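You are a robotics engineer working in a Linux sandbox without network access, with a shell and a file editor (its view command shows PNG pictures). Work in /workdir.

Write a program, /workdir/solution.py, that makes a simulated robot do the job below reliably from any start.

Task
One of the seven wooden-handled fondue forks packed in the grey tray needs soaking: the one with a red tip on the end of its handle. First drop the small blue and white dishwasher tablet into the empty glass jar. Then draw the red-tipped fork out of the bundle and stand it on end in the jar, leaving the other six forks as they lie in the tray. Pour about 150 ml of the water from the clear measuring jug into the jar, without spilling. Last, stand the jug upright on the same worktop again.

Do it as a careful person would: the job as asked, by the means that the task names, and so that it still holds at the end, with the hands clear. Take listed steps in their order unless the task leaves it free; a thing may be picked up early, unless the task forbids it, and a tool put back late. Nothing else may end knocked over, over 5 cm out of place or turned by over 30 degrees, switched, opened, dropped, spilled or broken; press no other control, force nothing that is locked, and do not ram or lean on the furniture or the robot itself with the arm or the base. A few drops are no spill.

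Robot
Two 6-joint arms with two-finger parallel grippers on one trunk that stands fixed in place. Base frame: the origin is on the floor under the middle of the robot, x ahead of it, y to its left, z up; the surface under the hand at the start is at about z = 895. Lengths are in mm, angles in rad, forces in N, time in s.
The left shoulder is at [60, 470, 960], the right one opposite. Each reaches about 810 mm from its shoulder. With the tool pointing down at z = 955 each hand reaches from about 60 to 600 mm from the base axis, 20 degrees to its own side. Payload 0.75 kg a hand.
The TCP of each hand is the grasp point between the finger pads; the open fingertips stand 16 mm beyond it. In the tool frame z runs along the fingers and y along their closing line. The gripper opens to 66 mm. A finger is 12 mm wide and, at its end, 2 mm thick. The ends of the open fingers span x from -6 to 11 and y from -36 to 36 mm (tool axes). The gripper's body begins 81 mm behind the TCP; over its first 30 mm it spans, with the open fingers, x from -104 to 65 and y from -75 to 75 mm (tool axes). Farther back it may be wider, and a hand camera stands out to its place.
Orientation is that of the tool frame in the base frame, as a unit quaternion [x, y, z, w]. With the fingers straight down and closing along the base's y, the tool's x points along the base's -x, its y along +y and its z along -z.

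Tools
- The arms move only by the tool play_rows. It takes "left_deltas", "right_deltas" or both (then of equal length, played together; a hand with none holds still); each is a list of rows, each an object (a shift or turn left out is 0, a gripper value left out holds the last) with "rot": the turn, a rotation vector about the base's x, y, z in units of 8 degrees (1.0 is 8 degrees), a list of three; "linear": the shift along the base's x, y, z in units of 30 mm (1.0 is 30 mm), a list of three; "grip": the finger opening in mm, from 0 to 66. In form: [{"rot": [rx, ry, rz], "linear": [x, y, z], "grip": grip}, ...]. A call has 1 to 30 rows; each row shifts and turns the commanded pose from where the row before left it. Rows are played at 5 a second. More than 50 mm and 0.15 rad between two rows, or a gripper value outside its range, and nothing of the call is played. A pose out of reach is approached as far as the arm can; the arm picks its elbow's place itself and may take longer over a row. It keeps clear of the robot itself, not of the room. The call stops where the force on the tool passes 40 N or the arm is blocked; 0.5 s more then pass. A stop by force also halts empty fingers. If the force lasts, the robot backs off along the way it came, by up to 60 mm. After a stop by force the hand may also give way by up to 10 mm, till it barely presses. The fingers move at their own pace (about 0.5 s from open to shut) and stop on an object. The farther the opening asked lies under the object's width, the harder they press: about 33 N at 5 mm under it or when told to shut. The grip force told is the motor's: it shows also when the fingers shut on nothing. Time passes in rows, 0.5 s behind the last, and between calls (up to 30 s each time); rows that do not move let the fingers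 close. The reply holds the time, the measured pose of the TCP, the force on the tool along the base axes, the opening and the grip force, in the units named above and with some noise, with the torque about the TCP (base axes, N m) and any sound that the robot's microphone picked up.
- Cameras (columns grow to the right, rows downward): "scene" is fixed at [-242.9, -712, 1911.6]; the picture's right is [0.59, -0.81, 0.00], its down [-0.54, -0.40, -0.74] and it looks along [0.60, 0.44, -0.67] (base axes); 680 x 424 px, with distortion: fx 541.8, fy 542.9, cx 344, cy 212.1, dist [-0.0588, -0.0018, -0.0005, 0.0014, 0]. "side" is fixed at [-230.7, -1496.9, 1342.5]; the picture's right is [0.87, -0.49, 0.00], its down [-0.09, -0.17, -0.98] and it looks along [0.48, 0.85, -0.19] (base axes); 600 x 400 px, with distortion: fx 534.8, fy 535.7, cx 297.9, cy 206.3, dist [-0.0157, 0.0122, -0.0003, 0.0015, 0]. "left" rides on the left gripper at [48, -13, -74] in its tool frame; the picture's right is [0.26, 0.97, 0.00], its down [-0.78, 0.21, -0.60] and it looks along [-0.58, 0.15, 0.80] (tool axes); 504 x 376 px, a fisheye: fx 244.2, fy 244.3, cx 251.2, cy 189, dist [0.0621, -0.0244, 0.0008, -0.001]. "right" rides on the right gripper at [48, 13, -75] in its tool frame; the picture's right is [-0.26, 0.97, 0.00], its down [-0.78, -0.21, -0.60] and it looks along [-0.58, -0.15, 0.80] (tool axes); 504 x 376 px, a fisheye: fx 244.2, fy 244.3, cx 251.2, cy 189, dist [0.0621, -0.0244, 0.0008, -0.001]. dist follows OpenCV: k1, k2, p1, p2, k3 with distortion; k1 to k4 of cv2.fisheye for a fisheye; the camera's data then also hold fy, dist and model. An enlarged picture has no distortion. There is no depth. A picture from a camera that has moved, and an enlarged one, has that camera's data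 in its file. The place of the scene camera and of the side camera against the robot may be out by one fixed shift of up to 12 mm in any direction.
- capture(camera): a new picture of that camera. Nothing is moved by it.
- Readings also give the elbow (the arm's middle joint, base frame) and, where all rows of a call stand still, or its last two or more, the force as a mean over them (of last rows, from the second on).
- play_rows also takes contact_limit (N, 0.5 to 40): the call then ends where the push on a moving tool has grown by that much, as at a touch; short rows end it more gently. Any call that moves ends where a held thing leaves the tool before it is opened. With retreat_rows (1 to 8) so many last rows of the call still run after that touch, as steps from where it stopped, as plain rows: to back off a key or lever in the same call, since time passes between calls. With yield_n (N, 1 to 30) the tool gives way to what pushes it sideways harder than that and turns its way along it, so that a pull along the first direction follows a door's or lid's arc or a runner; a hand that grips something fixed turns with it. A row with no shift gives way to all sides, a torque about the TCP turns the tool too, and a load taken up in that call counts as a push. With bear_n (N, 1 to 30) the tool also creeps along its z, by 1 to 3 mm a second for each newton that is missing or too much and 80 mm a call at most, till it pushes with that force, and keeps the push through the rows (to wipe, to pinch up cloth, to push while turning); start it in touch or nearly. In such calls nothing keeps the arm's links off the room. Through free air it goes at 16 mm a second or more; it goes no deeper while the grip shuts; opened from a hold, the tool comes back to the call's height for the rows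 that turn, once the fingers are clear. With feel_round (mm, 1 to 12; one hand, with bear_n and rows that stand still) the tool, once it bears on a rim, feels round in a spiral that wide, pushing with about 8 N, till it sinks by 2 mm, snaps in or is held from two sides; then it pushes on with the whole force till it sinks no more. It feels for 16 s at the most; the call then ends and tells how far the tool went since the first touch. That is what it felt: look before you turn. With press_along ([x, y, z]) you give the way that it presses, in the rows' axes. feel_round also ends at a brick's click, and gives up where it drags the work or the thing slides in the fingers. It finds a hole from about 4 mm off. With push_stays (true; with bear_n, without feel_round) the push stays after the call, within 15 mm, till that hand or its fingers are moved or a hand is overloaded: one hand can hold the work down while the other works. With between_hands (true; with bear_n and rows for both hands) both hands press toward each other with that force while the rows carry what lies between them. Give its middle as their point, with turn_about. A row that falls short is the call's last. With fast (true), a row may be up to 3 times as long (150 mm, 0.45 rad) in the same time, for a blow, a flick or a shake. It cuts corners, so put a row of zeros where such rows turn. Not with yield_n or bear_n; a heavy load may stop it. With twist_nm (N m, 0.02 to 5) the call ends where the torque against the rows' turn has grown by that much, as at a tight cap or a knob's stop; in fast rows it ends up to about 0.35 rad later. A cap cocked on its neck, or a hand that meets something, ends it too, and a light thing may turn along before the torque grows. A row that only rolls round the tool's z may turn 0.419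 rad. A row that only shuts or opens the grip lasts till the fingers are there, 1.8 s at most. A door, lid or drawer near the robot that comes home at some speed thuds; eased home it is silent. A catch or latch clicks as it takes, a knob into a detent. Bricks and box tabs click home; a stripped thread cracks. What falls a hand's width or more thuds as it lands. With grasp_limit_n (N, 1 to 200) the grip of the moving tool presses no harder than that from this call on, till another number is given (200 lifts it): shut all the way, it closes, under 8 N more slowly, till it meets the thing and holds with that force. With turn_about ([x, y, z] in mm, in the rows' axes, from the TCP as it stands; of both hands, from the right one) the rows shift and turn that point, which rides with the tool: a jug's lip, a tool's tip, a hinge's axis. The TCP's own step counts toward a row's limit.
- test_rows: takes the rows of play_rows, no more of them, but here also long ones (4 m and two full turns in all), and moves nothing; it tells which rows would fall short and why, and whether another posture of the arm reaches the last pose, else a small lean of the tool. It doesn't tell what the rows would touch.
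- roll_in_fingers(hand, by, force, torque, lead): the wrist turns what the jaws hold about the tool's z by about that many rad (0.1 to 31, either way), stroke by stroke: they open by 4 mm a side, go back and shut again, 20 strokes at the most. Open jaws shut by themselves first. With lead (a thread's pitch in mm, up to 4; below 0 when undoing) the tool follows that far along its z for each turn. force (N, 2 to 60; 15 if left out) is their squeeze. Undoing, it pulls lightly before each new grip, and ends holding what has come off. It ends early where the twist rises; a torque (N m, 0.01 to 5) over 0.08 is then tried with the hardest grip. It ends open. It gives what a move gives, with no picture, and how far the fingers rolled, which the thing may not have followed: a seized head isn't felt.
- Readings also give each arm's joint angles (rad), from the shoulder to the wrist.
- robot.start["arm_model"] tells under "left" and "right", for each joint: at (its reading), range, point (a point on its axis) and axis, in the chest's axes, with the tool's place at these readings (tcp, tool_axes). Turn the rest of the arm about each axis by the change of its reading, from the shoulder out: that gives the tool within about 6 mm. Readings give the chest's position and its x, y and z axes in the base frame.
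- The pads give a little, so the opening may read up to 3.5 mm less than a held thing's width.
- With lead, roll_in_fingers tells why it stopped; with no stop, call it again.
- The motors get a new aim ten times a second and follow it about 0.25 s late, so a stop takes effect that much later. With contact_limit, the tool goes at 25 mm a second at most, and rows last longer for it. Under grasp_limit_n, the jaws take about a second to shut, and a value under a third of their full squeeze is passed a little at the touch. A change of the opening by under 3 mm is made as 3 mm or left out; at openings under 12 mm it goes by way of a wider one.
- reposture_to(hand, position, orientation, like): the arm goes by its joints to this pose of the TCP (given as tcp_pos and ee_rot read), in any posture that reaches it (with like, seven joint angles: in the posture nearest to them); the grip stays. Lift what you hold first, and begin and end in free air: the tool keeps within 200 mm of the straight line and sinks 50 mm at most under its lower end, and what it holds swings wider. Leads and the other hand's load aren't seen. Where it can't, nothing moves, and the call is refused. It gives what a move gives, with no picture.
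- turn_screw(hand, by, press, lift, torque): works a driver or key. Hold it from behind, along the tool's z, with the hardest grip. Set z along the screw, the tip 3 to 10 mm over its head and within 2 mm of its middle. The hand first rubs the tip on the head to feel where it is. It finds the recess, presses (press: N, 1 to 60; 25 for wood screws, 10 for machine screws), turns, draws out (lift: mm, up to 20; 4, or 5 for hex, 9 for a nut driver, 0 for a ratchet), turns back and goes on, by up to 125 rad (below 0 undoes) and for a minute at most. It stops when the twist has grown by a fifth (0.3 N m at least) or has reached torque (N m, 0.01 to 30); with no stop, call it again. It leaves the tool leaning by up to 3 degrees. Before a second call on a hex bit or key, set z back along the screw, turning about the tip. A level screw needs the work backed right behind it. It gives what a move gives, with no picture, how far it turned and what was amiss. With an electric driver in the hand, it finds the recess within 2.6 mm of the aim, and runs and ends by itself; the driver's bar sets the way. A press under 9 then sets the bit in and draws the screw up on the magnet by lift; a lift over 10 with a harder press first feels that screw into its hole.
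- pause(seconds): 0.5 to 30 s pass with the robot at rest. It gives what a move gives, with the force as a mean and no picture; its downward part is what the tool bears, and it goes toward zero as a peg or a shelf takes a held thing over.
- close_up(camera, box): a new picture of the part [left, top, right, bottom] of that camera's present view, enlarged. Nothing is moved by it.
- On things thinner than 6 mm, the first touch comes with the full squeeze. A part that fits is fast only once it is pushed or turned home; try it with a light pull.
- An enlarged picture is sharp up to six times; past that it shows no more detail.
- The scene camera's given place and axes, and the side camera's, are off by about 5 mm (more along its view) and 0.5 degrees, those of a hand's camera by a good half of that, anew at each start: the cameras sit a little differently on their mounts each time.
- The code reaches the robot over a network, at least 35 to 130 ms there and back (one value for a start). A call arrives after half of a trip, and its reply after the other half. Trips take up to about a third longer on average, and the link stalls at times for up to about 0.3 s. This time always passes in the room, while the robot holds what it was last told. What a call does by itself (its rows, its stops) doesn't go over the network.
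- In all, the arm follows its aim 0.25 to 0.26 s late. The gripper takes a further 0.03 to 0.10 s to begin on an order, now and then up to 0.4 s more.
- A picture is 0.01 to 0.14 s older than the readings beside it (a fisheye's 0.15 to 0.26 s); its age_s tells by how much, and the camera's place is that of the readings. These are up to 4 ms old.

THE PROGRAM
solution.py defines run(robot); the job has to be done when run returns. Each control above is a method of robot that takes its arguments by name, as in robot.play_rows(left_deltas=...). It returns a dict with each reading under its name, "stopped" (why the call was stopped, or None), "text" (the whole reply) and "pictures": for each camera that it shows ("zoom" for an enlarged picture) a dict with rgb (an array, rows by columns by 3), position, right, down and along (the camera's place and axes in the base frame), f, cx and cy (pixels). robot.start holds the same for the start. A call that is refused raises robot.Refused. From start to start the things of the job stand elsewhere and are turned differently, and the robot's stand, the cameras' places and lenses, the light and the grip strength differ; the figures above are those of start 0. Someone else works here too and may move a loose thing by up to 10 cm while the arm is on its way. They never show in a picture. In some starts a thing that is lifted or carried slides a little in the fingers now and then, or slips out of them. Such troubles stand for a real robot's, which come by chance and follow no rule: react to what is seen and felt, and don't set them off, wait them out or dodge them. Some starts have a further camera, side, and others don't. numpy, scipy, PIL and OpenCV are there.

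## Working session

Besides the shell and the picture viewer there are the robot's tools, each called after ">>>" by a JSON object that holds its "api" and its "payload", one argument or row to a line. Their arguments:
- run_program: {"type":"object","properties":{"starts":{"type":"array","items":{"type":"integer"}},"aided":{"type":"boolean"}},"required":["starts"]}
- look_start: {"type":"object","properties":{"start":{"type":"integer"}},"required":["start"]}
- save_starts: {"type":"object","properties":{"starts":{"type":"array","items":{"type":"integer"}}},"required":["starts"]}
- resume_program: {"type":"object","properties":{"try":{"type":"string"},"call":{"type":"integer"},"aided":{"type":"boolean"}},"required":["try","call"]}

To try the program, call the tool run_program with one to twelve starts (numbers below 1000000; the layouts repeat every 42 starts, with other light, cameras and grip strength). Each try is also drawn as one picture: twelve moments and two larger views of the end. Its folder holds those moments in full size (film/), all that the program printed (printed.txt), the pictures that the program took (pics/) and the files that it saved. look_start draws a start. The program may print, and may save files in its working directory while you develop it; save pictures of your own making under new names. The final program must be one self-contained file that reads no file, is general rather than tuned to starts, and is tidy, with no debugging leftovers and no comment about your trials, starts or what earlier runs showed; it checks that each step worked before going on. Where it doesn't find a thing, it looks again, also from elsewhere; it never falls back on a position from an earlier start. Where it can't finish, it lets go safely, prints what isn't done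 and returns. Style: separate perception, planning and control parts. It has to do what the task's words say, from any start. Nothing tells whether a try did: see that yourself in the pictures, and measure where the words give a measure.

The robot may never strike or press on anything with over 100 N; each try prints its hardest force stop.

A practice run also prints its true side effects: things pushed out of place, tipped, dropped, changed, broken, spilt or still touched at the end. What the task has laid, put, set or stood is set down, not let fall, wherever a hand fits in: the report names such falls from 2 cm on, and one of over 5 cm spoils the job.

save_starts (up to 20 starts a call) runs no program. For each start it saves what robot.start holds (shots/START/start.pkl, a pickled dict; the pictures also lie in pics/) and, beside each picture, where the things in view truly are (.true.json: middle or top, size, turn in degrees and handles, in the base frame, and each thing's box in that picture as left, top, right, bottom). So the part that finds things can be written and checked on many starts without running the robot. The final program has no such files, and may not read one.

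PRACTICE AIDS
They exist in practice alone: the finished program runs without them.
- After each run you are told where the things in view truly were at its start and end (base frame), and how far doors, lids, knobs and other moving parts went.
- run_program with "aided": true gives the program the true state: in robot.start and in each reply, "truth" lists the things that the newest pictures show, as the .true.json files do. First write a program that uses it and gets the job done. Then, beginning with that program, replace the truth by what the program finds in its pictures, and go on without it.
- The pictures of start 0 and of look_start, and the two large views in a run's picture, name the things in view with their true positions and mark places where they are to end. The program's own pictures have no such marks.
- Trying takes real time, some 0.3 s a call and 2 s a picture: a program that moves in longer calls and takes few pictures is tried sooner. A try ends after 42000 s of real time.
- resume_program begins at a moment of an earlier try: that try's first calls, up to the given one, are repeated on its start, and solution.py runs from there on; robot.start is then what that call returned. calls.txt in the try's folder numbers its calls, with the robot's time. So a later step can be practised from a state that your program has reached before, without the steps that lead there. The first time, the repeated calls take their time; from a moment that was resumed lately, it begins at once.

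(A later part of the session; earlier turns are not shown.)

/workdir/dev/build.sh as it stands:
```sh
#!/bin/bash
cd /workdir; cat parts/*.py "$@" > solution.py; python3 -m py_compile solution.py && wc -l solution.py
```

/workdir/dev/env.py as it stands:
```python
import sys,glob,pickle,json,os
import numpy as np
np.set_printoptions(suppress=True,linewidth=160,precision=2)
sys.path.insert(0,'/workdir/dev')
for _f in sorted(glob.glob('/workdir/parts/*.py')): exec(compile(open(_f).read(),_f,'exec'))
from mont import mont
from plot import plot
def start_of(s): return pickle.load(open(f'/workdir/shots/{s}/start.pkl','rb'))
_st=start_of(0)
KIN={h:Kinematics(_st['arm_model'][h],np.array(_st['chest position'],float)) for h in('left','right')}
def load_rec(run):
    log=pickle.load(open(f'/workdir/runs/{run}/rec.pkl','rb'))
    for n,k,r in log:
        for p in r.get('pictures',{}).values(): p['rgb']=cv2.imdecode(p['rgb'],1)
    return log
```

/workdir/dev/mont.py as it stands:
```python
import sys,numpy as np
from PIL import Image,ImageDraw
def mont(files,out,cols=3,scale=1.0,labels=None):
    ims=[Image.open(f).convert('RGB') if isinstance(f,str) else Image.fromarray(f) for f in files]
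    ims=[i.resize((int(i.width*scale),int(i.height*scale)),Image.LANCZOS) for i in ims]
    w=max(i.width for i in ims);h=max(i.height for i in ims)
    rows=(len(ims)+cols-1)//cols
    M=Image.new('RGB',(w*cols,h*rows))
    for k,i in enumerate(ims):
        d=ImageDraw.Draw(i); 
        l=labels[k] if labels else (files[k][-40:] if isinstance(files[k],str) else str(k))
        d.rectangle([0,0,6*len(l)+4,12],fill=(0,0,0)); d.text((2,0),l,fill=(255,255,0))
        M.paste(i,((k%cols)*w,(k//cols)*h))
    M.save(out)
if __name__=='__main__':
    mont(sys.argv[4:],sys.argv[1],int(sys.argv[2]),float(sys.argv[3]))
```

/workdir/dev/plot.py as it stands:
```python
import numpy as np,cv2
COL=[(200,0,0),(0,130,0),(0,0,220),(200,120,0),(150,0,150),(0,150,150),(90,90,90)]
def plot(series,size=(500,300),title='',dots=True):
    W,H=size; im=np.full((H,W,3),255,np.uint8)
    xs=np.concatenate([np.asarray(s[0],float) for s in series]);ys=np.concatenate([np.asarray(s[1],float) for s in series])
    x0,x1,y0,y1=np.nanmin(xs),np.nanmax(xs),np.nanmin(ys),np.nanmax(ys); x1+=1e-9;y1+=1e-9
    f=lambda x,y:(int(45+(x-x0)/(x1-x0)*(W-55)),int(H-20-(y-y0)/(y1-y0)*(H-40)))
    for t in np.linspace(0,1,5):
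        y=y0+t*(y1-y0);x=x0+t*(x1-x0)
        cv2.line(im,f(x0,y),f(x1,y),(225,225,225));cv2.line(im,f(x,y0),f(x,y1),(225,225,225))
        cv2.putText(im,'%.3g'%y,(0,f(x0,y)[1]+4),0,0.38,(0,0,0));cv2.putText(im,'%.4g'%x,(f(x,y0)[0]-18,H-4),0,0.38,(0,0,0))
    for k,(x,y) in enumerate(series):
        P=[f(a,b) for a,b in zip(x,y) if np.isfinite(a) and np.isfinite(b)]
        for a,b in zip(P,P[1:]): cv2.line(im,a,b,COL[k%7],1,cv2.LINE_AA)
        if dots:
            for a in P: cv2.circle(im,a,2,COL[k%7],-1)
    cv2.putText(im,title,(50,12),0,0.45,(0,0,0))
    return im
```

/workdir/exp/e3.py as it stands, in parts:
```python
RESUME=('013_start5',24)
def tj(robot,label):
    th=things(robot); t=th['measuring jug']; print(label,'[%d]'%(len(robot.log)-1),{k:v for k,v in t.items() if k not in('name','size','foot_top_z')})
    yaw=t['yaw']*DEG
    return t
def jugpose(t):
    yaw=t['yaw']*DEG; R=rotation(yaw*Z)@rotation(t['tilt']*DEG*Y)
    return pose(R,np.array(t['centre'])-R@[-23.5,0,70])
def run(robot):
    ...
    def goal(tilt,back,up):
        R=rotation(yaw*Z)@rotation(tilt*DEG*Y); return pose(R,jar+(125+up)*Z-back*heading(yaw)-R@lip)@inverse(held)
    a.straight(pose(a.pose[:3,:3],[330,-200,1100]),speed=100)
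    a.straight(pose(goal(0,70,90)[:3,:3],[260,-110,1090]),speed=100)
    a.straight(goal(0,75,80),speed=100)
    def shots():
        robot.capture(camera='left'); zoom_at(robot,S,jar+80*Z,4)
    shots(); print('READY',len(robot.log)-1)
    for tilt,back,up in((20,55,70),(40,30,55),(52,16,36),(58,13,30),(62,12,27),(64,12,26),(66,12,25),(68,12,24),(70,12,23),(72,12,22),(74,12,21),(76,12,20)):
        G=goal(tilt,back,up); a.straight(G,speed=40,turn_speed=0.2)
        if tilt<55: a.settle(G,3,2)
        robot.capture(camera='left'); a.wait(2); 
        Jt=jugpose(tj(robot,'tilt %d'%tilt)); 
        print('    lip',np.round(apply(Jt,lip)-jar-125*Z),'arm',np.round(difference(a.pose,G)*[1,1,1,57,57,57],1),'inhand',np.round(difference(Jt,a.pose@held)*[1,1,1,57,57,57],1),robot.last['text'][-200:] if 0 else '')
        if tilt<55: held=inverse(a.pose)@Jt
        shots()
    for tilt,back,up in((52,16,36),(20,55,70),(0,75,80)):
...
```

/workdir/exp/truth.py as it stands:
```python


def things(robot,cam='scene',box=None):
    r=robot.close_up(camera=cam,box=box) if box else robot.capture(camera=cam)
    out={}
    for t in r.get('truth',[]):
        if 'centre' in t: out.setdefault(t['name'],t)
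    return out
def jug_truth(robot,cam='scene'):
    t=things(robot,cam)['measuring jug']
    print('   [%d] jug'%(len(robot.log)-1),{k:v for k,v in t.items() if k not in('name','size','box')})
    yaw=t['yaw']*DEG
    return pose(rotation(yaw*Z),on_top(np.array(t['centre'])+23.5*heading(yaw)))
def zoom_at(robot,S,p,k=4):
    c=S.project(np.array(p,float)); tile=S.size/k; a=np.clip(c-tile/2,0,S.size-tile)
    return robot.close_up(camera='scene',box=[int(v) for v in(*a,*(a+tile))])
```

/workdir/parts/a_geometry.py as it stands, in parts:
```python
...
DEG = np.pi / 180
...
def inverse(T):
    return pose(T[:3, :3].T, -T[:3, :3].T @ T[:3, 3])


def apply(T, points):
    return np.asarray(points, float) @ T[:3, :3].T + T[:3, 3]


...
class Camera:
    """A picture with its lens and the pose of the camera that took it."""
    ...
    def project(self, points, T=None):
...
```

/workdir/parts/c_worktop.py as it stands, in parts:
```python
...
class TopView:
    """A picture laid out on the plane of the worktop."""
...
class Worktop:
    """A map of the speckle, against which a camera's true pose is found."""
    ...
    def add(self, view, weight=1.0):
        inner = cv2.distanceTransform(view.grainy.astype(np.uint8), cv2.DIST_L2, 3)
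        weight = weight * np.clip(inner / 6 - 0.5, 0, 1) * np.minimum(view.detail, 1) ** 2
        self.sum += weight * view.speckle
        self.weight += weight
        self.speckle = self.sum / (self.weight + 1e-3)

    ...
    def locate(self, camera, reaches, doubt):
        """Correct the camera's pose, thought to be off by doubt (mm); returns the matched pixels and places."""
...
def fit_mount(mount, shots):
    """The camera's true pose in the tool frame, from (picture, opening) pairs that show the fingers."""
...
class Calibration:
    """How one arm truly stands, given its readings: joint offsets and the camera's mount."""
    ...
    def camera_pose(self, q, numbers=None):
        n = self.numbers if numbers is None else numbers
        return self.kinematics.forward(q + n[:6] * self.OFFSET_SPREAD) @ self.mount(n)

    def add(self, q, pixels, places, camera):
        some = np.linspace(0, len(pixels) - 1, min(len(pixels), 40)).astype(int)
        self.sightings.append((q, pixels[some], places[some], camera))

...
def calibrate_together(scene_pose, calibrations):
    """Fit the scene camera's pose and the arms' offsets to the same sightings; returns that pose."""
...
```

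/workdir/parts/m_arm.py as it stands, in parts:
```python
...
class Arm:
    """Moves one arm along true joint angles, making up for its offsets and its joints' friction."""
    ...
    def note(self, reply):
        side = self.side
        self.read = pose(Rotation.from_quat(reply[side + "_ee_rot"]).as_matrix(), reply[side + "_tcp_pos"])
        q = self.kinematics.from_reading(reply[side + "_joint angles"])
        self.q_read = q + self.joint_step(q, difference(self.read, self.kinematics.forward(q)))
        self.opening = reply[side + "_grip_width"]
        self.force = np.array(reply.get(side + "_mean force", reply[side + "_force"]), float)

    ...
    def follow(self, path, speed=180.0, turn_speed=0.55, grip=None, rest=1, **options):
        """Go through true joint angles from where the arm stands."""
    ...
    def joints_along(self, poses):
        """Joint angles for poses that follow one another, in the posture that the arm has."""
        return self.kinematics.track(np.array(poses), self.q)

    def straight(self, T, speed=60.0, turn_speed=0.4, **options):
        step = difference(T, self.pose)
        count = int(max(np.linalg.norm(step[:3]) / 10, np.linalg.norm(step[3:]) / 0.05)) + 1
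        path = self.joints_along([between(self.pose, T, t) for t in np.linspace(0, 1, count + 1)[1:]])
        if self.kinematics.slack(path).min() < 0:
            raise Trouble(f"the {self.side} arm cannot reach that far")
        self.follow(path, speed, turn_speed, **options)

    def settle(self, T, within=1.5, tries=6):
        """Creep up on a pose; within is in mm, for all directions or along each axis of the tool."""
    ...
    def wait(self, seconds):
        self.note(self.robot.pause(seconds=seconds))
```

>>> {"api": "resume_program", "payload": {
  "try": "013_start5",
  "call": 24,
  "aided": true
}}

```text
start 5: the program ran to its end; ended at 174 s after 97 calls; force stops 0; side effects: spilled 11 ml or g; measuring jug is still touched; something was spilt; picture: runs/016_start5/film.png
truly, at the start (base frame, mm): dishwasher tablet middle [302.0, 8.0, 902.0], turned -87.0 degrees; empty jar middle [440.0, -12.0, 957.0], turned -103.0 degrees; fondue fork middle [370.0, -265.0, 916.0], turned -90.0 degrees; empty jar top [440.0, -12.0, 901.0], turned -103.0 degrees; measuring jug middle [593.0, -184.0, 965.0], turned -9.0 degrees; right worktop top [480.0, -250.0, 895.0], turned -90.0 degrees; fondue fork middle [349.0, -265.0, 916.0], turned -90.0 degrees; fondue fork middle [391.0, -265.0, 916.0], turned -90.0 degrees; thermometer button middle [366.0, -582.0, 917.0], slid to -0.0 (shut 0.0, open 5.0); probe thermometer middle [402.0, -681.0, 904.0], turned -160.0 degrees; fork tray middle [370.0, -268.0, 910.0], turned 0.0 degrees; fondue fork middle [307.0, -265.0, 916.0], turned -90.0 degrees; fondue fork middle [328.0, -265.0, 916.0], turned -90.0 degrees; fondue fork middle [412.0, -265.0, 916.0], turned -90.0 degrees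; fondue fork middle [433.0, -265.0, 916.0], turned -90.0 degrees; kettle switch middle [603.0, -438.0, 933.0], turned to 0.0 degrees (shut 0.0, open 14.0)
truly, at the end (base frame, mm): dishwasher tablet middle [302.0, 8.0, 902.0], turned -87.0 degrees; empty jar middle [440.0, -12.0, 957.0], turned -103.0 degrees; fondue fork middle [370.0, -265.0, 916.0], turned -90.0 degrees; empty jar top [440.0, -12.0, 901.0], turned -103.0 degrees; measuring jug middle [297.0, -52.0, 1032.0], turned 15.0 degrees; right worktop top [480.0, -250.0, 895.0], turned -90.0 degrees; fondue fork middle [349.0, -265.0, 916.0], turned -90.0 degrees; fondue fork middle [391.0, -265.0, 916.0], turned -90.0 degrees; fondue fork middle [307.0, -265.0, 916.0], turned -90.0 degrees; fondue fork middle [328.0, -265.0, 916.0], turned -90.0 degrees; top cutlery drawer middle [495.0, 75.0, 796.0], slid to 0.0 (shut 0.0, open 410.0); wooden block middle [710.0, 65.0, 1005.0], turned -90.0 degrees; fondue fork middle [412.0, -265.0, 916.0], turned -90.0 degrees; compost bucket middle [705.0, 265.0, 963.0], turned -90.0 degrees; fondue fork middle [433.0, -265.0, 916.0], turned -90.0 degrees; fork tray middle [370.0, -268.0, 910.0], turned 0.0 degrees
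truly, parts that move: thermometer button slides from 0 (shut) to 5 (open) mm: -0 at the start, -0 to -0 on the way, -0 at the end; kettle switch turns from 0 (shut) to 14 (open) degrees: 0 at the start, 0 to 0 on the way, 0 at the end; cooker front left knob turns from 180 (shut) to 0 (open) degrees: 180 at the start, 180 to 180 on the way, 180 at the end; cooker back left knob turns from 180 (shut) to 0 (open) degrees: 180 at the start, 180 to 180 on the way, 180 at the end; compost bucket handle turns from 0 (shut) to 170 (open) degrees: -0 at the start, -0 to -0 on the way, -0 at the end; top cutlery drawer slides from 0 (shut) to 410 (open) mm: 0 at the start, 0 to 0 on the way, 0 at the end; top utensil drawer slides from 0 (shut) to 410 (open) mm: 0 at the start, 0 to 0 on the way, 0 at the end; kettle lid turns from 0 (shut) to 82 (open) degrees: -0 at the start, -0 to -0 on the way, -0 at the end
arm [ 0.7  0.8 -1.7  0.1  0.1 -0.5] inhand [-0.4 -1.6 -0.9 -0.1 -0.1  0.5] 
tilt 40 [53] {'centre': [315.0, -45.0, 1069.0], 'yaw': 14.0, 'tilt': 40, 'handles': [[274.0, -56.0, 1116.0]]}
    lip [-28.  -9.  57.] arm [-1.8 -0.8  0.9 -0.1 -0.4 -0.1] inhand [ 1.1  2.2  0.7  0.1  0.4 -0.9] 
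tilt 52 [59] {'centre': [330.0, -42.0, 1070.0], 'yaw': 15.0, 'tilt': 52, 'handles': [[299.0, -51.0, 1124.0]]}
    lip [-14.  -4.  37.] arm [ 0.8 -0.  -0.8 -0.  -0.1 -0.1] inhand [ 0.1 -0.2  1.5  0.   0.1  0.1] 
tilt 58 [65] {'centre': [334.0, -42.0, 1072.0], 'yaw': 15.0, 'tilt': 58, 'handles': [[308.0, -49.0, 1129.0]]}
    lip [-12.  -5.  28.] arm [-0.3 -1.2 -1.1 -0.3 -0.1 -0.2] inhand [ 0.6  0.3 -0.4  0.3  0.1  0.2] 
tilt 62 [71] {'centre': [338.0, -39.0, 1078.0], 'yaw': 16.0, 'tilt': 62, 'handles': [[317.0, -45.0, 1137.0]]}
    lip [-10.  -1.  28.] arm [1.1 0.5 1.1 0.2 0.1 0.3] inhand [ 1.  -0.8 -0.3 -0.2 -0.1  0.7] 
tilt 64 [77] {'centre': [338.0, -40.0, 1079.0], 'yaw': 15.0, 'tilt': 63, 'handles': [[318.0, -45.0, 1138.0]]}
    lip [-10.  -3.  27.] arm [-0.1  0.  -1.3 -0.2 -0.2 -0.3] inhand [ 1.3  0.  -0.1  0.5 -0.7  0.3] 
tilt 66 [83] {'centre': [338.0, -39.0, 1082.0], 'yaw': 16.0, 'tilt': 65, 'handles': [[321.0, -44.0, 1142.0]]}
    lip [-12.  -1.  27.] arm [-1.3  0.2 -0.2 -0.1 -0.1  0.2] inhand [ 1.6 -0.4 -0.5  0.4 -0.9  0.8] 
tilt 68 [89] {'centre': [342.0, -39.0, 1084.0], 'yaw': 16.0, 'tilt': 68, 'handles': [[326.0, -44.0, 1145.0]]}
    lip [-10.  -2.  24.] arm [ 1.  -1.1 -0.6  0.2  0.1 -0.1] inhand [ 1.7 -0.6  0.5 -0.2 -0.1  1.1] 
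tilt 70 [95] {'centre': [342.0, -38.0, 1087.0], 'yaw': 15.0, 'tilt': 69, 'handles': [[329.0, -42.0, 1149.0]]}
    lip [-10.  -2.  25.] arm [-0.4 -0.3  0.6 -0.2 -0.1 -0.2] inhand [ 1.7  1.3 -0.8  0.5 -0.8  0.2] 
tilt 72 [101] {'centre': [344.0, -37.0, 1088.0], 'yaw': 17.0, 'tilt': 71, 'handles': [[333.0, -41.0, 1150.0]]}
    lip [-10.   1.  23.] arm [ 0.1  0.3 -0.4  0.2  0.   0.1] inhand [ 2.4 -1.2 -1.   0.1 -1.   1.9] 
tilt 74 [107] {'centre': [345.0, -37.0, 1092.0], 'yaw': 16.0, 'tilt': 73, 'handles': [[336.0, -40.0, 1154.0]]}
    lip [-11.  -1.  24.] arm [-0.4  0.1  0.5  0.1 -0.   0. ] inhand [ 1.9 -0.5  0.   0.2 -0.9  1. ] 
tilt 76 [113] {'centre': [347.0, -38.0, 1093.0], 'yaw': 16.0, 'tilt': 75, 'handles': [[340.0, -40.0, 1155.0]]}
    lip [-10.  -2.  22.] arm [-0.3 -0.8 -0.3 -0.1 -0.  -0. ] inhand [ 2.2 -0.6 -0.3  0.4 -0.9  1. ] 
end [121] {'centre': [297.0, -52.0, 1032.0], 'yaw': 15.0, 'tilt': 1, 'handles': [[237.0, -68.0, 1039.0]]}
```

```bash
cd /workdir && cd runs/016_start5 && sed -n 6,16p printed.txt | cut -c1-200; ls pics/*.png | tr '\n' ' ' | sed 's/pics\///g; s/.png//g'
```

```text
right [-0.19 -0.05 -0.19  0.49  0.86  4.61  0.16  0.07  0.01  0.23  0.27 -0.42] rms 0.26
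start [28] {'centre': [593.0, -184.0, 965.0], 'yaw': -9.0, 'tilt': 0, 'handles': [[531.0, -174.0, 973.0]]}
grip 8.6
up [38] {'centre': [592.0, -185.0, 1062.0], 'yaw': -10.0, 'tilt': 5, 'handles': [[532.0, -174.0, 1076.0]]}
[-1.6 -0.7 -0.8  0.1 -4.8  1. ]
READY 43
tilt 20 [47] {'centre': [299.0, -51.0, 1046.0], 'yaw': 15.0, 'tilt': 20, 'handles': [[246.0, -65.0, 1076.0]]}
    lip [-53. -15.  67.] arm [ 0.7  0.8 -1.7  0.1  0.1 -0.5] inhand [-0.4 -1.6 -0.9 -0.1 -0.1  0.5] 
tilt 40 [53] {'centre': [315.0, -45.0, 1069.0], 'yaw': 14.0, 'tilt': 40, 'handles': [[274.0, -56.0, 1116.0]]}
    lip [-28.  -9.  57.] arm [-1.8 -0.8  0.9 -0.1 -0.4 -0.1] inhand [ 1.1  2.2  0.7  0.1  0.4 -0.9] 
tilt 52 [59] {'centre': [330.0, -42.0, 1070.0], 'yaw': 15.0, 'tilt': 52, 'handles': [[299.0, -51.0, 1124.0]]}
038_scene 051_scene 056_left 057_zoom 060_left 062_scene 063_left 064_zoom 066_left 069_scene 070_left 071_zoom 073_left 075_scene 076_left 077_zoom 079_left 081_scene 082_left 083_zoom 085_left 087_scene 088_left 089_zoom 091_left 093_scene 094_left 095_zoom 097_left 099_scene 100_left 101_zoom 103_left 105_scene 106_left 107_zoom 109_left 111_scene 112_left 113_zoom 115_left 117_scene 118_left 119_zoom 121_left 123_scene 124_left 125_zoom 127_left 129_scene 130_left 131_zoom 136_left 137_zoom 138_scene 
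```

```bash
cd /workdir/runs/016_start5/pics && python3 ../../../dev/mont.py ../../../out/m.png 4 0.75 056_left.png 094_left.png 103_left.png 106_left.png 115_left.png 121_left.png 127_left.png 136_left.png 057_zoom.png 107_zoom.png 125_zoom.png 137_zoom.png
```

```text
(no output)
```

View /workdir/out/m.png

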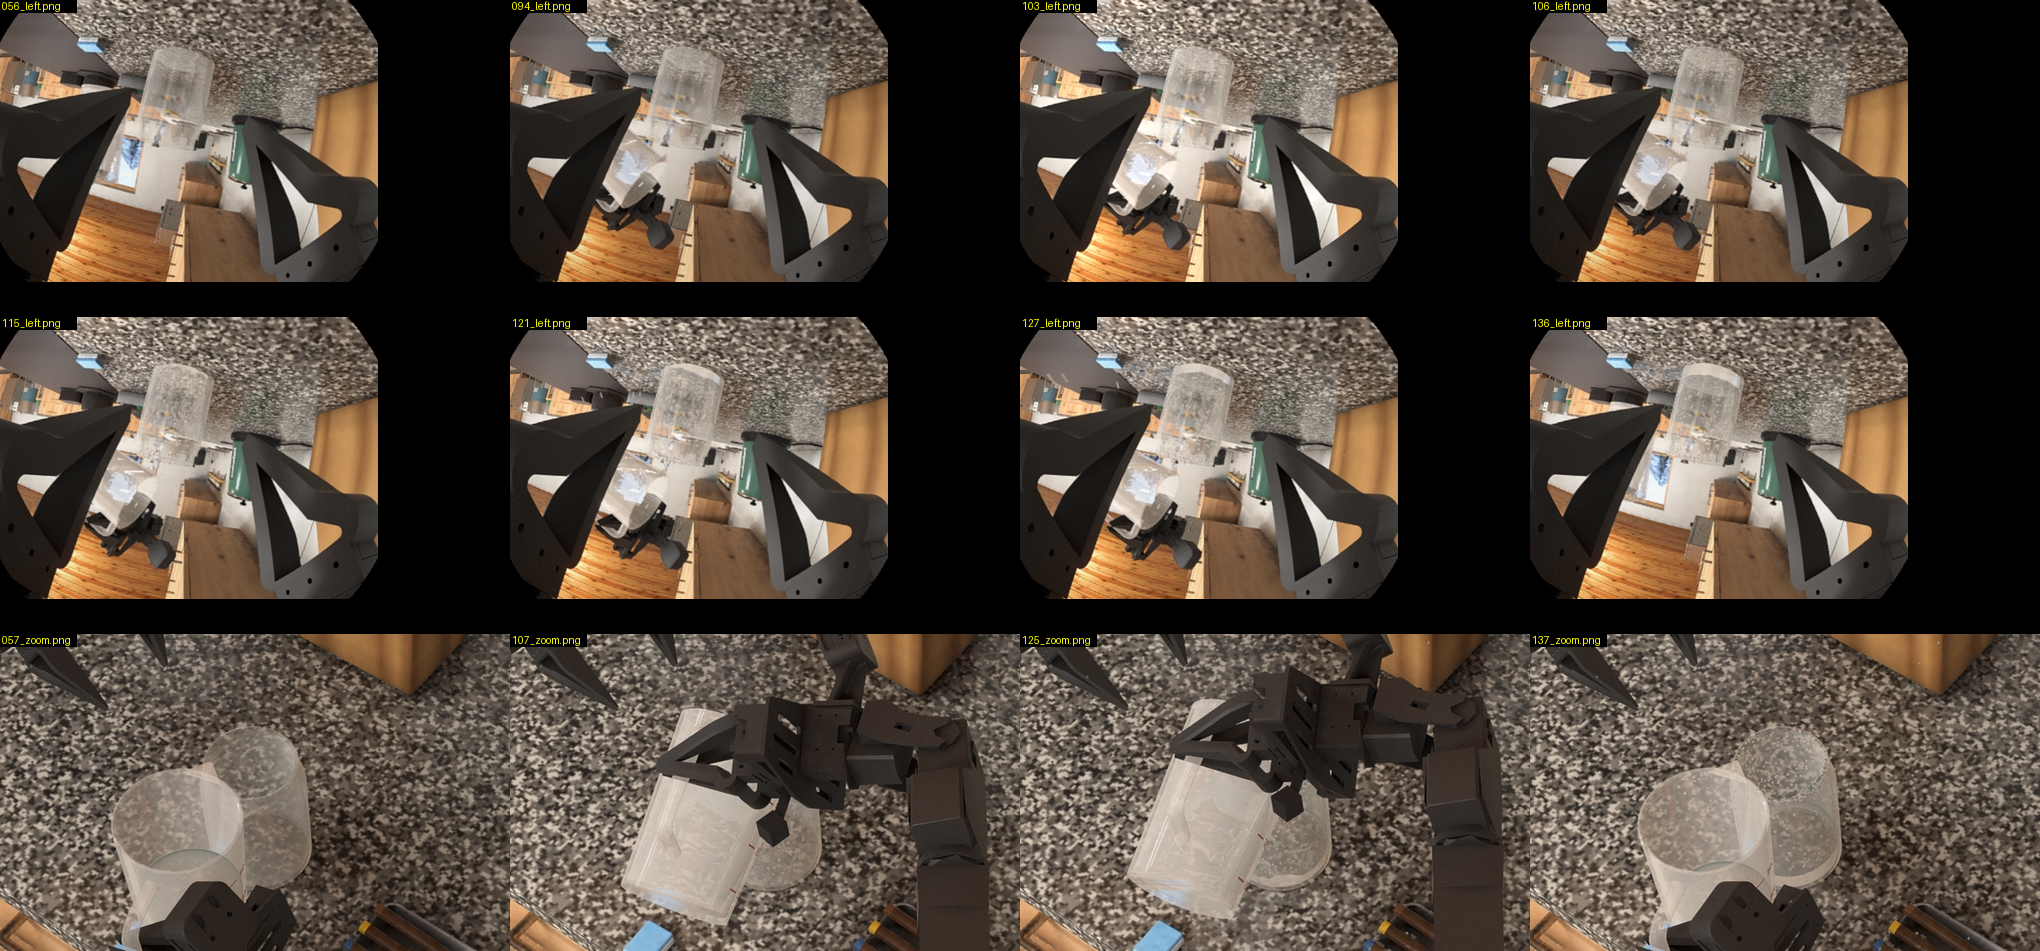

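```bash
cd /workdir && python3 - <<'E'
exec(open('/workdir/dev/env.py').read())
from PIL import Image
fs=['100','103','109','115','121','127','130','136']
ims=[np.array(Image.open(f'runs/016_start5/pics/{f}_left.png').convert('RGB'))[20:290,20:310][::-1,::-1].copy() for f in fs]
mont(ims,'out/m.png',4,1.7,fs)
log=load_rec('016_start5')
for n,k,r in log[85:]:
    t=r.get('text','')
    if 'sound' in t.lower() or 'hear' in t.lower(): print(n,[l for l in t.split('\n') if 'sound' in l.lower() or 'hear' in l.lower()])
print(log[112][2]['text'])
E
```

```text
time: 163.3
left_tcp_pos: [463.9, 147.1, 1000.1]
left_ee_rot: [0.683, 0.571, -0.332, 0.311]
left_force: [0.4, -0.8, 0.1]
left_mean force: [0.91, -0.31, -0.31]
left_moment: [0.05, 0.02, -0.01]
left_grip_width: 66.1
left_grip_force: 0.0
left_joint angles: [0.367, 0.393, 0.0, 1.51, 1.012, 1.185, -1.768]
left_elbow: [218.0, 409.1, 1214.1]
right_tcp_pos: [347.0, -30.4, 1155.2]
right_ee_rot: [-0.317, 0.721, 0.616, -0.026]
right_force: [-13.9, -7.8, -7.3]
right_mean force: [-15.21, -9.2, -7.99]
right_moment: [-0.08, -0.17, -0.35]
right_grip_width: 7.9
right_grip_force: 25.0
right_joint angles: [0.62, 0.346, 0.0, 1.288, 1.335, 1.398, -0.394]
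right_elbow: [188.9, -378.0, 1222.1]
chest position: [-0.1, 0.1, 960.1]
chest axes: [[1.0, 0.0, 0.0], [0.0, 1.0, 0.0], [0.0, 0.0, 1.0]]
```

View /workdir/out/m.png

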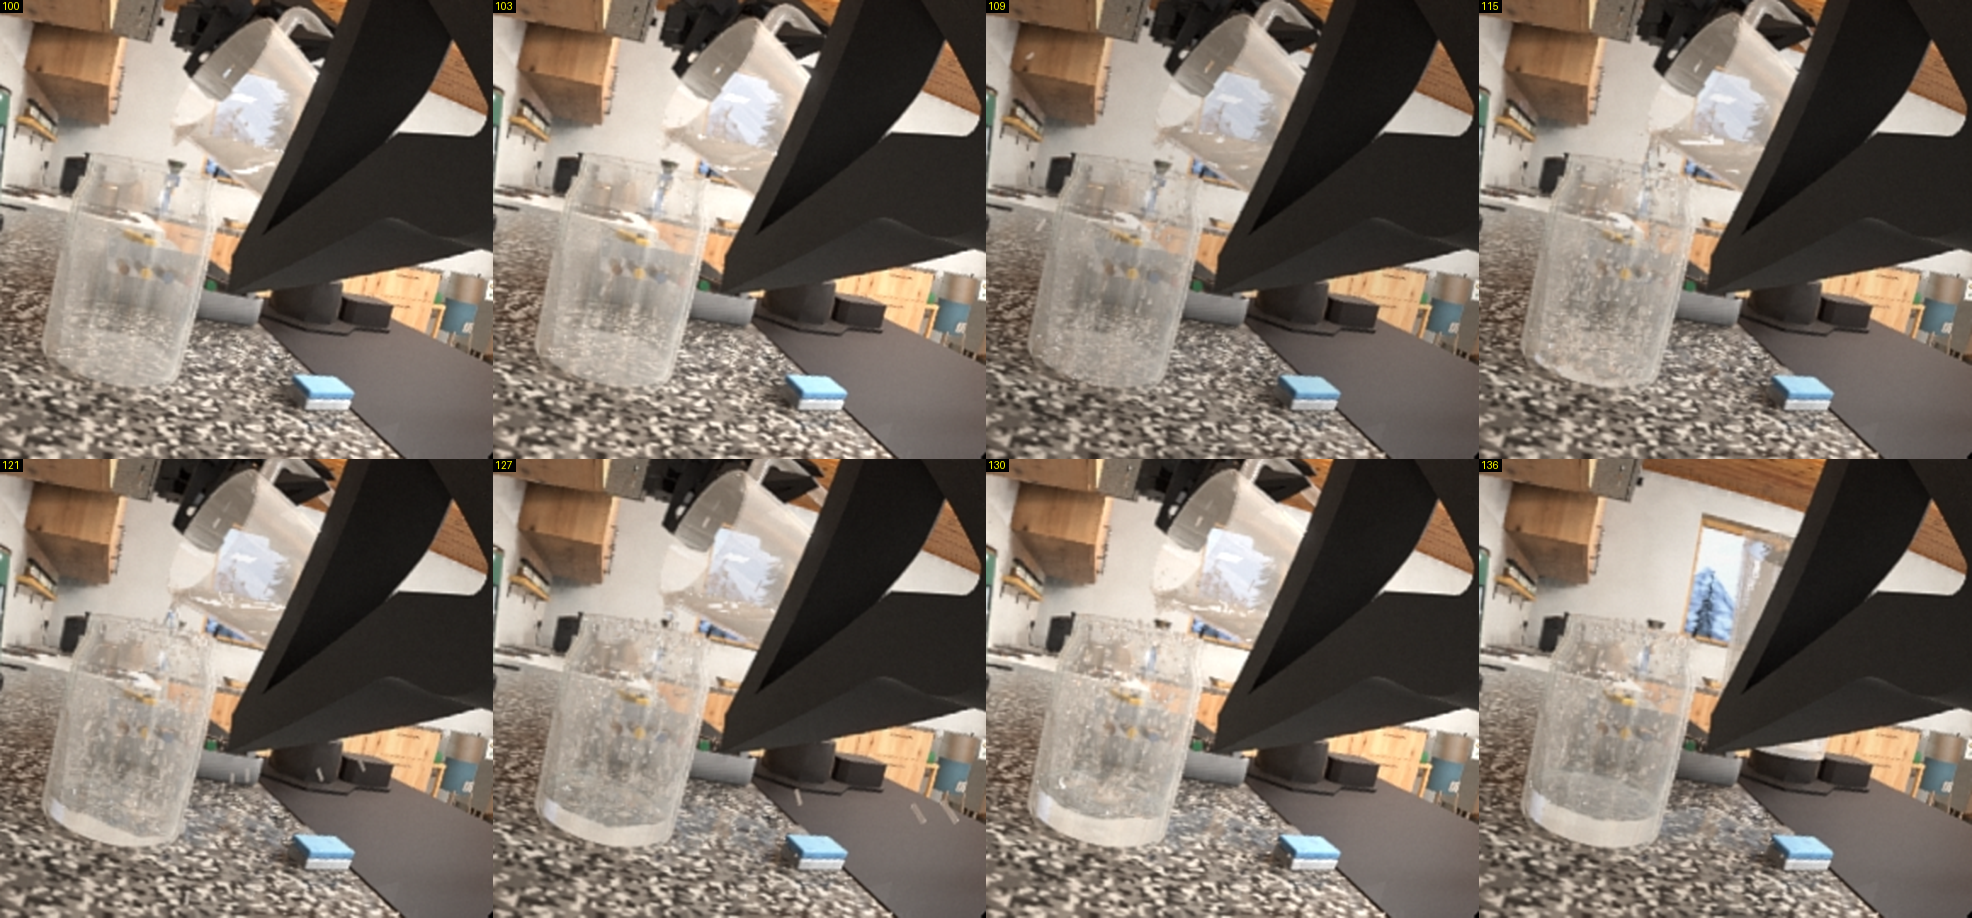

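```bash
cd /workdir && python3 - <<'E'
s=open('exp/e3.py').read()
head=s[:s.index("    for tilt,back,up in((20,55,70)")].replace("('013_start5',24)","('016_start5',61)")
head+='''    for tilt,back,up in((20,55,70),(40,30,55),(52,16,36)):
        G=goal(tilt,back,up); a.straight(G,speed=40,turn_speed=0.2); a.settle(G,3,2)
        robot.capture(camera='left'); a.wait(2); Jt=jugpose(tj(robot,'tilt %d'%tilt)); held=inverse(a.pose)@Jt; shots()
    def look(): robot.close_up(camera='left',box=[130,40,330,280])
    def sweep(keys,ts,rest=1):
        keys=np.array(keys,float); tt=np.linspace(keys[0,0],keys[-1,0],12); o=np.argsort(keys[:,0])
        a.follow(a.joints_along([goal(t,np.interp(t,keys[o,0],keys[o,1]),np.interp(t,keys[o,0],keys[o,2])) for t in tt]),speed=200,turn_speed=ts,rest=rest)
        print('t',robot.last['time'])
    def lipat(): print('    lip',np.round(apply(jugpose(tj(robot,'')),lip)-jar-125*Z))
'''
open('exp/e3h.py','w').write(head)
open('exp/e4.py','w').write('''    G=goal(62,10,27); a.straight(G,speed=40,turn_speed=0.2); a.settle(G,2,2); look(); lipat(); print('t',robot.last.get('time'))
    sweep([(62,10,27),(82,10,17)],0.3,0); look(); look(); a.wait(0.5); look(); lipat(); a.wait(1); look()
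    sweep([(82,10,17),(60,10,29)],0.5,0); look(); a.wait(2); look()
''')
E
dev/build.sh exp/survey.py exp/truth.py exp/e3h.py exp/e4.py dev/rec.py
```

```text
771 solution.py
```

>>> {"api": "resume_program", "payload": {
  "try": "016_start5",
  "call": 61,
  "aided": true
}}

```text
start 5: the program ran to its end; ended at 146 s after 15 calls; force stops 0; side effects: measuring jug tipped; measuring jug is still touched; picture: runs/017_start5/film.png
truly, at the start (base frame, mm): dishwasher tablet middle [302.0, 8.0, 902.0], turned -87.0 degrees; empty jar middle [440.0, -12.0, 957.0], turned -103.0 degrees; fondue fork middle [370.0, -265.0, 916.0], turned -90.0 degrees; empty jar top [440.0, -12.0, 901.0], turned -103.0 degrees; measuring jug middle [593.0, -184.0, 965.0], turned -9.0 degrees; right worktop top [480.0, -250.0, 895.0], turned -90.0 degrees; fondue fork middle [349.0, -265.0, 916.0], turned -90.0 degrees; fondue fork middle [391.0, -265.0, 916.0], turned -90.0 degrees; thermometer button middle [366.0, -582.0, 917.0], slid to -0.0 (shut 0.0, open 5.0); probe thermometer middle [402.0, -681.0, 904.0], turned -160.0 degrees; fork tray middle [370.0, -268.0, 910.0], turned 0.0 degrees; fondue fork middle [307.0, -265.0, 916.0], turned -90.0 degrees; fondue fork middle [328.0, -265.0, 916.0], turned -90.0 degrees; fondue fork middle [412.0, -265.0, 916.0], turned -90.0 degrees; fondue fork middle [433.0, -265.0, 916.0], turned -90.0 degrees; kettle switch middle [603.0, -438.0, 933.0], turned to 0.0 degrees (shut 0.0, open 14.0)
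truly, at the end (base frame, mm): dishwasher tablet middle [302.0, 8.0, 902.0], turned -87.0 degrees; empty jar middle [440.0, -12.0, 957.0], turned -103.0 degrees; fondue fork middle [370.0, -265.0, 916.0], turned -90.0 degrees; empty jar top [440.0, -12.0, 901.0], turned -103.0 degrees; measuring jug middle [339.0, -37.0, 1071.0], turned 16.0 degrees; right worktop top [480.0, -250.0, 895.0], turned -90.0 degrees; fondue fork middle [349.0, -265.0, 916.0], turned -90.0 degrees; fondue fork middle [391.0, -265.0, 916.0], turned -90.0 degrees; top cutlery drawer middle [495.0, 75.0, 796.0], slid to 0.0 (shut 0.0, open 410.0); wooden block middle [710.0, 65.0, 1005.0], turned -90.0 degrees; compost bucket middle [705.0, 265.0, 963.0], turned -90.0 degrees; fondue fork middle [328.0, -265.0, 916.0], turned -90.0 degrees; fondue fork middle [307.0, -265.0, 916.0], turned -90.0 degrees; fondue fork middle [412.0, -265.0, 916.0], turned -90.0 degrees; fondue fork middle [433.0, -265.0, 916.0], turned -90.0 degrees; compost bucket handle middle [773.0, 265.0, 1017.0], turned to -0.0 degrees (shut 0.0, open 170.0)
truly, parts that move: thermometer button slides from 0 (shut) to 5 (open) mm: -0 at the start, -0 to -0 on the way, -0 at the end; kettle switch turns from 0 (shut) to 14 (open) degrees: 0 at the start, 0 to 0 on the way, 0 at the end; cooker front left knob turns from 180 (shut) to 0 (open) degrees: 180 at the start, 180 to 180 on the way, 180 at the end; cooker back left knob turns from 180 (shut) to 0 (open) degrees: 180 at the start, 180 to 180 on the way, 180 at the end; compost bucket handle turns from 0 (shut) to 170 (open) degrees: -0 at the start, -0 to -0 on the way, -0 at the end; top cutlery drawer slides from 0 (shut) to 410 (open) mm: 0 at the start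, 0 to 0 on the way, 0 at the end; top utensil drawer slides from 0 (shut) to 410 (open) mm: 0 at the start, 0 to 0 on the way, 0 at the end; kettle lid turns from 0 (shut) to 82 (open) degrees: -0 at the start, -0 to -0 on the way, -0 at the end
right mount [ 0.11 -0.6   0.69 -0.37  0.2   0.04]
left mount [-2.27  0.96  1.48  0.34  0.   -0.05]
scene [-9.57  4.42  3.53  0.13  0.04  0.41]
left [ 0.5  -0.61  0.65 -1.07  0.38 -2.25 -0.24  0.02 -0.01  0.01  0.21 -0.18] rms 0.23
right [-0.19 -0.05 -0.19  0.49  0.86  4.61  0.16  0.07  0.01  0.23  0.27 -0.42] rms 0.26
start [28] {'centre': [593.0, -184.0, 965.0], 'yaw': -9.0, 'tilt': 0, 'handles': [[531.0, -174.0, 973.0]]}
grip 8.6
up [38] {'centre': [592.0, -185.0, 1062.0], 'yaw': -10.0, 'tilt': 5, 'handles': [[532.0, -174.0, 1076.0]]}
[-1.6 -0.7 -0.8  0.1 -4.8  1. ]
READY 43
tilt 20 [47] {'centre': [299.0, -51.0, 1046.0], 'yaw': 15.0, 'tilt': 20, 'handles': [[246.0, -65.0, 1076.0]]}
tilt 40 [53] {'centre': [315.0, -45.0, 1069.0], 'yaw': 14.0, 'tilt': 40, 'handles': [[274.0, -56.0, 1116.0]]}
tilt 52 [59] {'centre': [330.0, -42.0, 1070.0], 'yaw': 15.0, 'tilt': 52, 'handles': [[299.0, -51.0, 1124.0]]}
--- live from call 62
 [64] {'centre': [339.0, -40.0, 1076.0], 'yaw': 14.0, 'tilt': 62, 'handles': [[318.0, -46.0, 1135.0]]}
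    lip [-8. -5. 26.]
t None
t 136.8
 [70] {'centre': [355.0, -33.0, 1100.0], 'yaw': 17.0, 'tilt': 81, 'handles': [[354.0, -34.0, 1162.0]]}
    lip [-8.  2. 20.]
t 142.4
```

```bash
cd /workdir
python3 - <<'E'
exec(open('/workdir/dev/env.py').read())
log=load_rec('017_start5')
ims=[];ls=[]
for i,(n,k,r) in enumerate(log):
    if i>61 and n=='close_up': ims.append(r['pictures']['zoom']['rgb'][::-1,::-1].copy()); ls.append(str(i))
print(ims[0].shape)
mont(ims,'out/m.png',4,0.9,ls)
E
tail -18 runs/017_start5/calls.txt
```

```text
(504, 504, 3)
59 122.7 s capture
60 122.9 s capture
61 123.0 s close_up
62 134.0 s play_rows
63 134.2 s close_up
64 134.3 s capture
65 136.8 s play_rows
66 136.9 s close_up
67 137.1 s close_up
68 138.2 s pause
69 138.4 s close_up
70 138.5 s capture
71 140.2 s pause
72 140.3 s close_up
73 142.4 s play_rows
74 142.7 s close_up
75 145.3 s pause
76 145.5 s close_up
```

View /workdir/out/m.png

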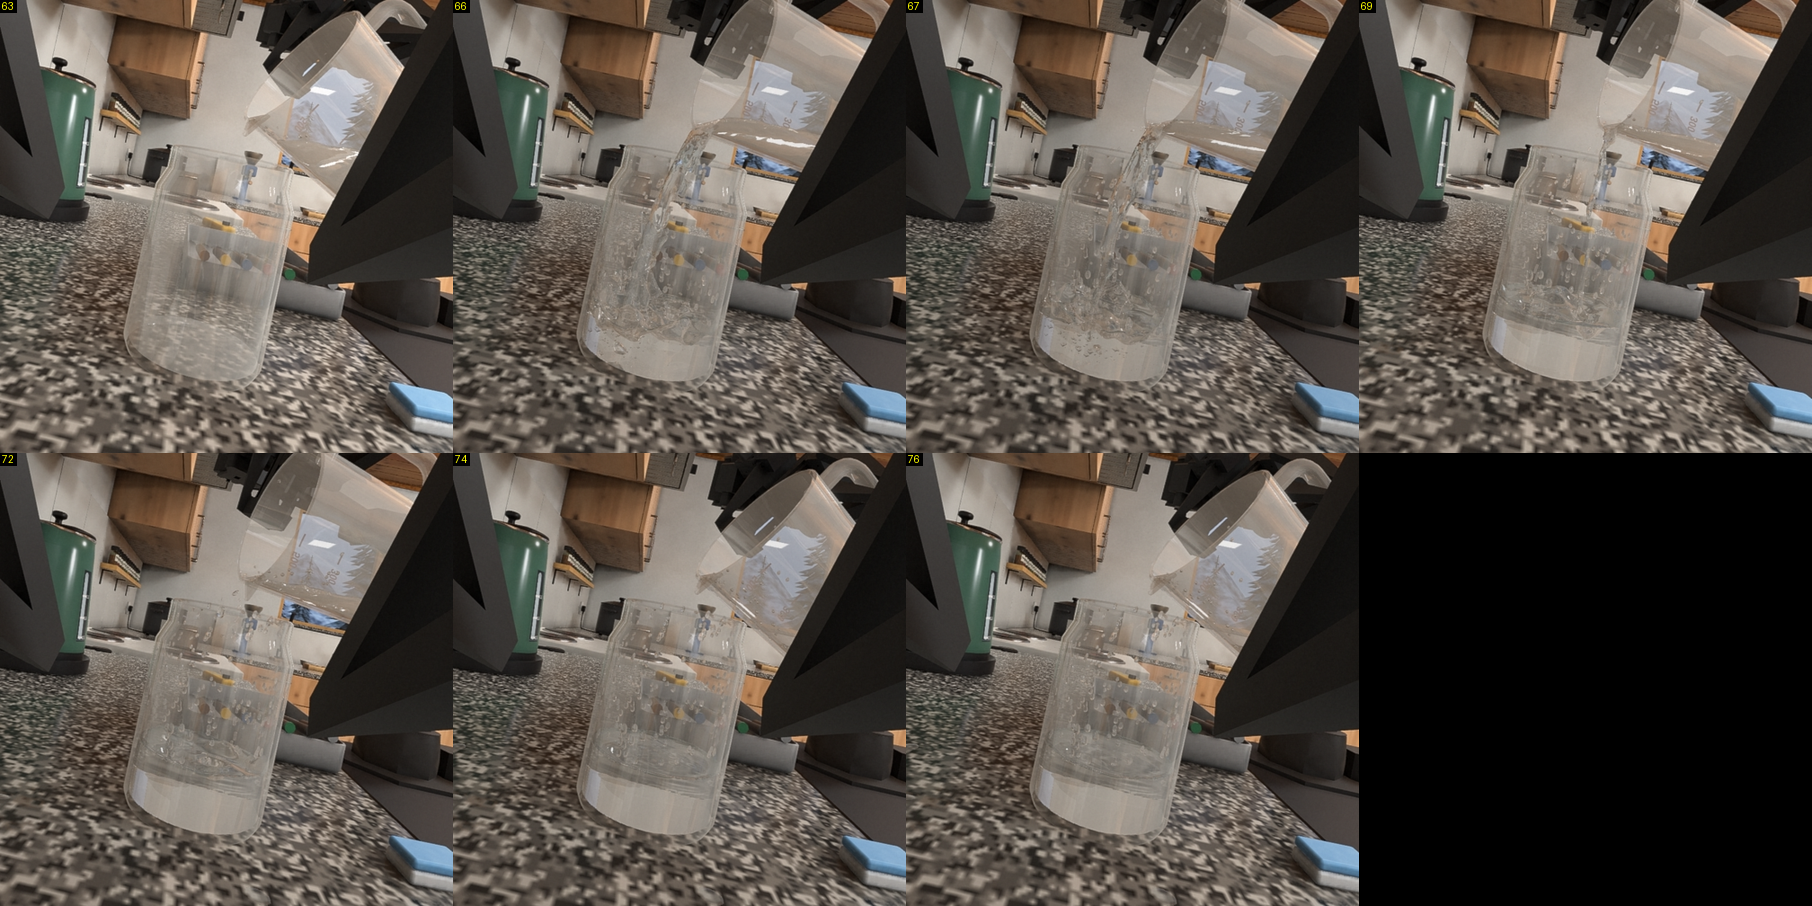

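```bash
cd /workdir && cat > dev/t_cal.py <<'E'
exec(open('/workdir/dev/env.py').read())
import functools
def sight(run):
    log=load_rec(run); st=log[0][2]
    class R: start=st
    arms={h:Arm(R,h) for h in('left','right')}
    S=Camera(st['pictures']['scene']); zooms=[];views=[]
    for i,(n,k,r) in enumerate(log[1:],1):
        if 'left_tcp_pos' in r:
            for a in arms.values(): a.note(r)
        if n=='close_up' and i<12: zooms.append(Camera(r['pictures']['zoom']))
        if n=='capture' and k['camera'] in arms:
            a=arms[k['camera']]; views.append((k['camera'],a.q_read.copy(),a.opening,r['pictures'][k['camera']],i))
    W=Worktop([TopView(c) for c in zooms]); out=[]
    for h,q,op,shot,i in views[:12]:
        c=Camera(shot); c.T=arms[h].calibration.camera_pose(q); m=W.locate(c,(70,6,3),30)
        if m is None: print('no',i); continue
        out.append((h,q,op,shot,m,c,i))
    return arms,S,out
if __name__=='__main__':
  for run in('012_start2','012_start4','013_start5'):
    arms,S,out=sight(run)
    for h,a in arms.items(): a.calibration.seat=fit_mount(a.calibration.seat,[(o[3],o[2]) for o in out if o[0]==h][:4])
    for rot,tr,n in((0.2,0.3,8),(0.2,0.3,12),(0.6,0.3,12),(0.6,2,12)):
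        Calibration.SPREAD=np.r_[Calibration.OFFSET_SPREAD,[rot*DEG]*3,[tr]*3]
        cal={h:Calibration(a.kinematics,a.calibration.seat) for h,a in arms.items()}
        for h,q,op,shot,m,c,i in out[:n]: cal[h].add(q,*m,c)
        calibrate_together(S.T,list(cal.values()))
        print(run,rot,tr,n)
        for h,c in cal.items():
            e=[np.sqrt(np.mean((cam.project(pl,c.camera_pose(q))-px)**2)) for q,px,pl,cam in c.sightings]
            print('   ',h,c.numbers*Calibration.SPREAD*np.r_[[57.3]*9,1,1,1],np.array(e))
E
time python3 dev/t_cal.py
```

```text
012_start2 0.2 0.3 8
    left [-0.95  0.08 -0.25  1.9  -0.27 -0.37 -0.2   0.1   0.    0.1  -0.04 -0.31] [0.29 0.15 0.25 0.19]
    right [ 0.12  0.21 -0.52 -2.16  2.3   0.4   0.37 -0.15  0.   -0.03  0.03 -0.38] [0.22 0.13 0.22 0.22]
012_start2 0.2 0.3 12
    left [-1.03  0.13 -0.27  1.85 -0.16 -0.38 -0.19  0.08  0.    0.11 -0.09 -0.32] [0.31 0.16 0.24 0.23]
    right [ 0.12  0.02 -0.05 -2.02  2.1   0.51  0.34 -0.28 -0.01  0.29  0.41 -0.64] [0.33 0.17 0.28 0.26 0.24 0.26]
012_start2 0.6 0.3 12
    left [-1.04  0.13 -0.28  1.86 -0.15 -0.41 -0.21  0.1   0.02  0.09 -0.13 -0.32] [0.31 0.16 0.24 0.22]
    right [ 0.13  0.02 -0.05 -2.02  2.1   0.59  0.37 -0.3  -0.08  0.37  0.44 -0.65] [0.33 0.17 0.27 0.25 0.22 0.26]
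012_start2 0.6 2 12
    left [-1.02  0.11 -0.04  1.82 -0.34 -0.4  -0.36 -0.05 -0.    0.44 -1.2  -1.69] [0.24 0.13 0.18 0.2 ]
    right [ 0.13  0.13 -0.09 -2.06  2.13  0.52  0.49 -0.4   0.01  0.78  1.35 -1.7 ] [0.2  0.12 0.18 0.23 0.13 0.18]
012_start4 0.2 0.3 8
    left [-1.48  0.53 -0.74  2.67 -0.92  0.66 -0.12 -0.23  0.    0.2  -0.11 -0.4 ] [0.3  0.3  0.23 0.21]
    right [-1.34 -0.06 -0.26  2.47  2.46 -1.14  0.17 -0.22 -0.01  0.21  0.13 -0.49] [0.31 0.27 0.24 0.21]
012_start4 0.2 0.3 12
    left [-1.47  0.58 -0.8   2.68 -0.87  0.67 -0.11 -0.24  0.    0.22 -0.1  -0.41] [0.31 0.3  0.25 0.23]
    right [-1.48 -0.13 -0.01  2.64  2.24 -1.25  0.21 -0.26 -0.01  0.23  0.44 -0.85] [0.35 0.25 0.21 0.12 0.24 0.27]
012_start4 0.6 0.3 12
    left [-1.47  0.58 -0.78  2.68 -0.87  0.63 -0.12 -0.28  0.04  0.29 -0.11 -0.44] [0.3  0.3  0.24 0.22]
    right [-1.47 -0.13 -0.01  2.65  2.24 -1.14  0.23 -0.29 -0.12  0.3   0.46 -0.86] [0.34 0.25 0.2  0.13 0.23 0.27]
012_start4 0.6 2 12
    left [-1.49  0.6  -0.63  2.74 -0.99  0.58 -0.25 -0.55  0.02  1.64 -1.07 -1.72] [0.13 0.23 0.11 0.16]
    right [-1.45  0.02 -0.05  2.61  2.21 -1.24  0.26 -0.4  -0.03  0.67  0.71 -2.31] [0.17 0.16 0.12 0.17 0.17 0.18]
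013_start5 0.2 0.3 8
    left [ 0.5  -0.61  0.65 -1.07  0.38 -2.25 -0.24  0.02 -0.01  0.01  0.21 -0.18] [0.21 0.19 0.13 0.2 ]
    right [-0.19 -0.05 -0.19  0.49  0.86  4.61  0.16  0.07  0.01  0.23  0.27 -0.42] [0.29 0.2  0.21 0.19]
013_start5 0.2 0.3 12
    left [ 0.47 -0.56  0.58 -1.05  0.45 -2.26 -0.23  0.02 -0.01  0.04  0.2  -0.17] [0.21 0.17 0.15 0.21]
    right [-0.11 -0.12  0.17  0.55  0.59  4.77  0.31 -0.14  0.    0.69  0.38 -0.99] [0.39 0.22 0.24 0.28 0.3  0.2  0.22 0.19]
013_start5 0.6 0.3 12
    left [ 0.47 -0.57  0.59 -1.06  0.45 -2.2  -0.26  0.02 -0.08  0.05  0.15 -0.17] [0.22 0.17 0.16 0.21]
    right [-0.1  -0.13  0.18  0.56  0.59  4.75  0.33 -0.15  0.02  0.71  0.41 -0.97] [0.39 0.22 0.23 0.29 0.3  0.2  0.22 0.19]
013_start5 0.6 2 12
    left [ 0.38 -0.55  0.68 -1.06  0.38 -2.25 -0.19 -0.08 -0.05  0.23  0.86 -0.94] [0.17 0.16 0.14 0.17]
    right [-0.19 -0.09  0.2   0.57  0.67  4.64  0.29 -0.22  0.1   0.96  0.97 -2.18] [0.22 0.22 0.14 0.14 0.29 0.19 0.19 0.17]
real	0m21.188s
user	0m24.656s
sys	0m0.357s
```

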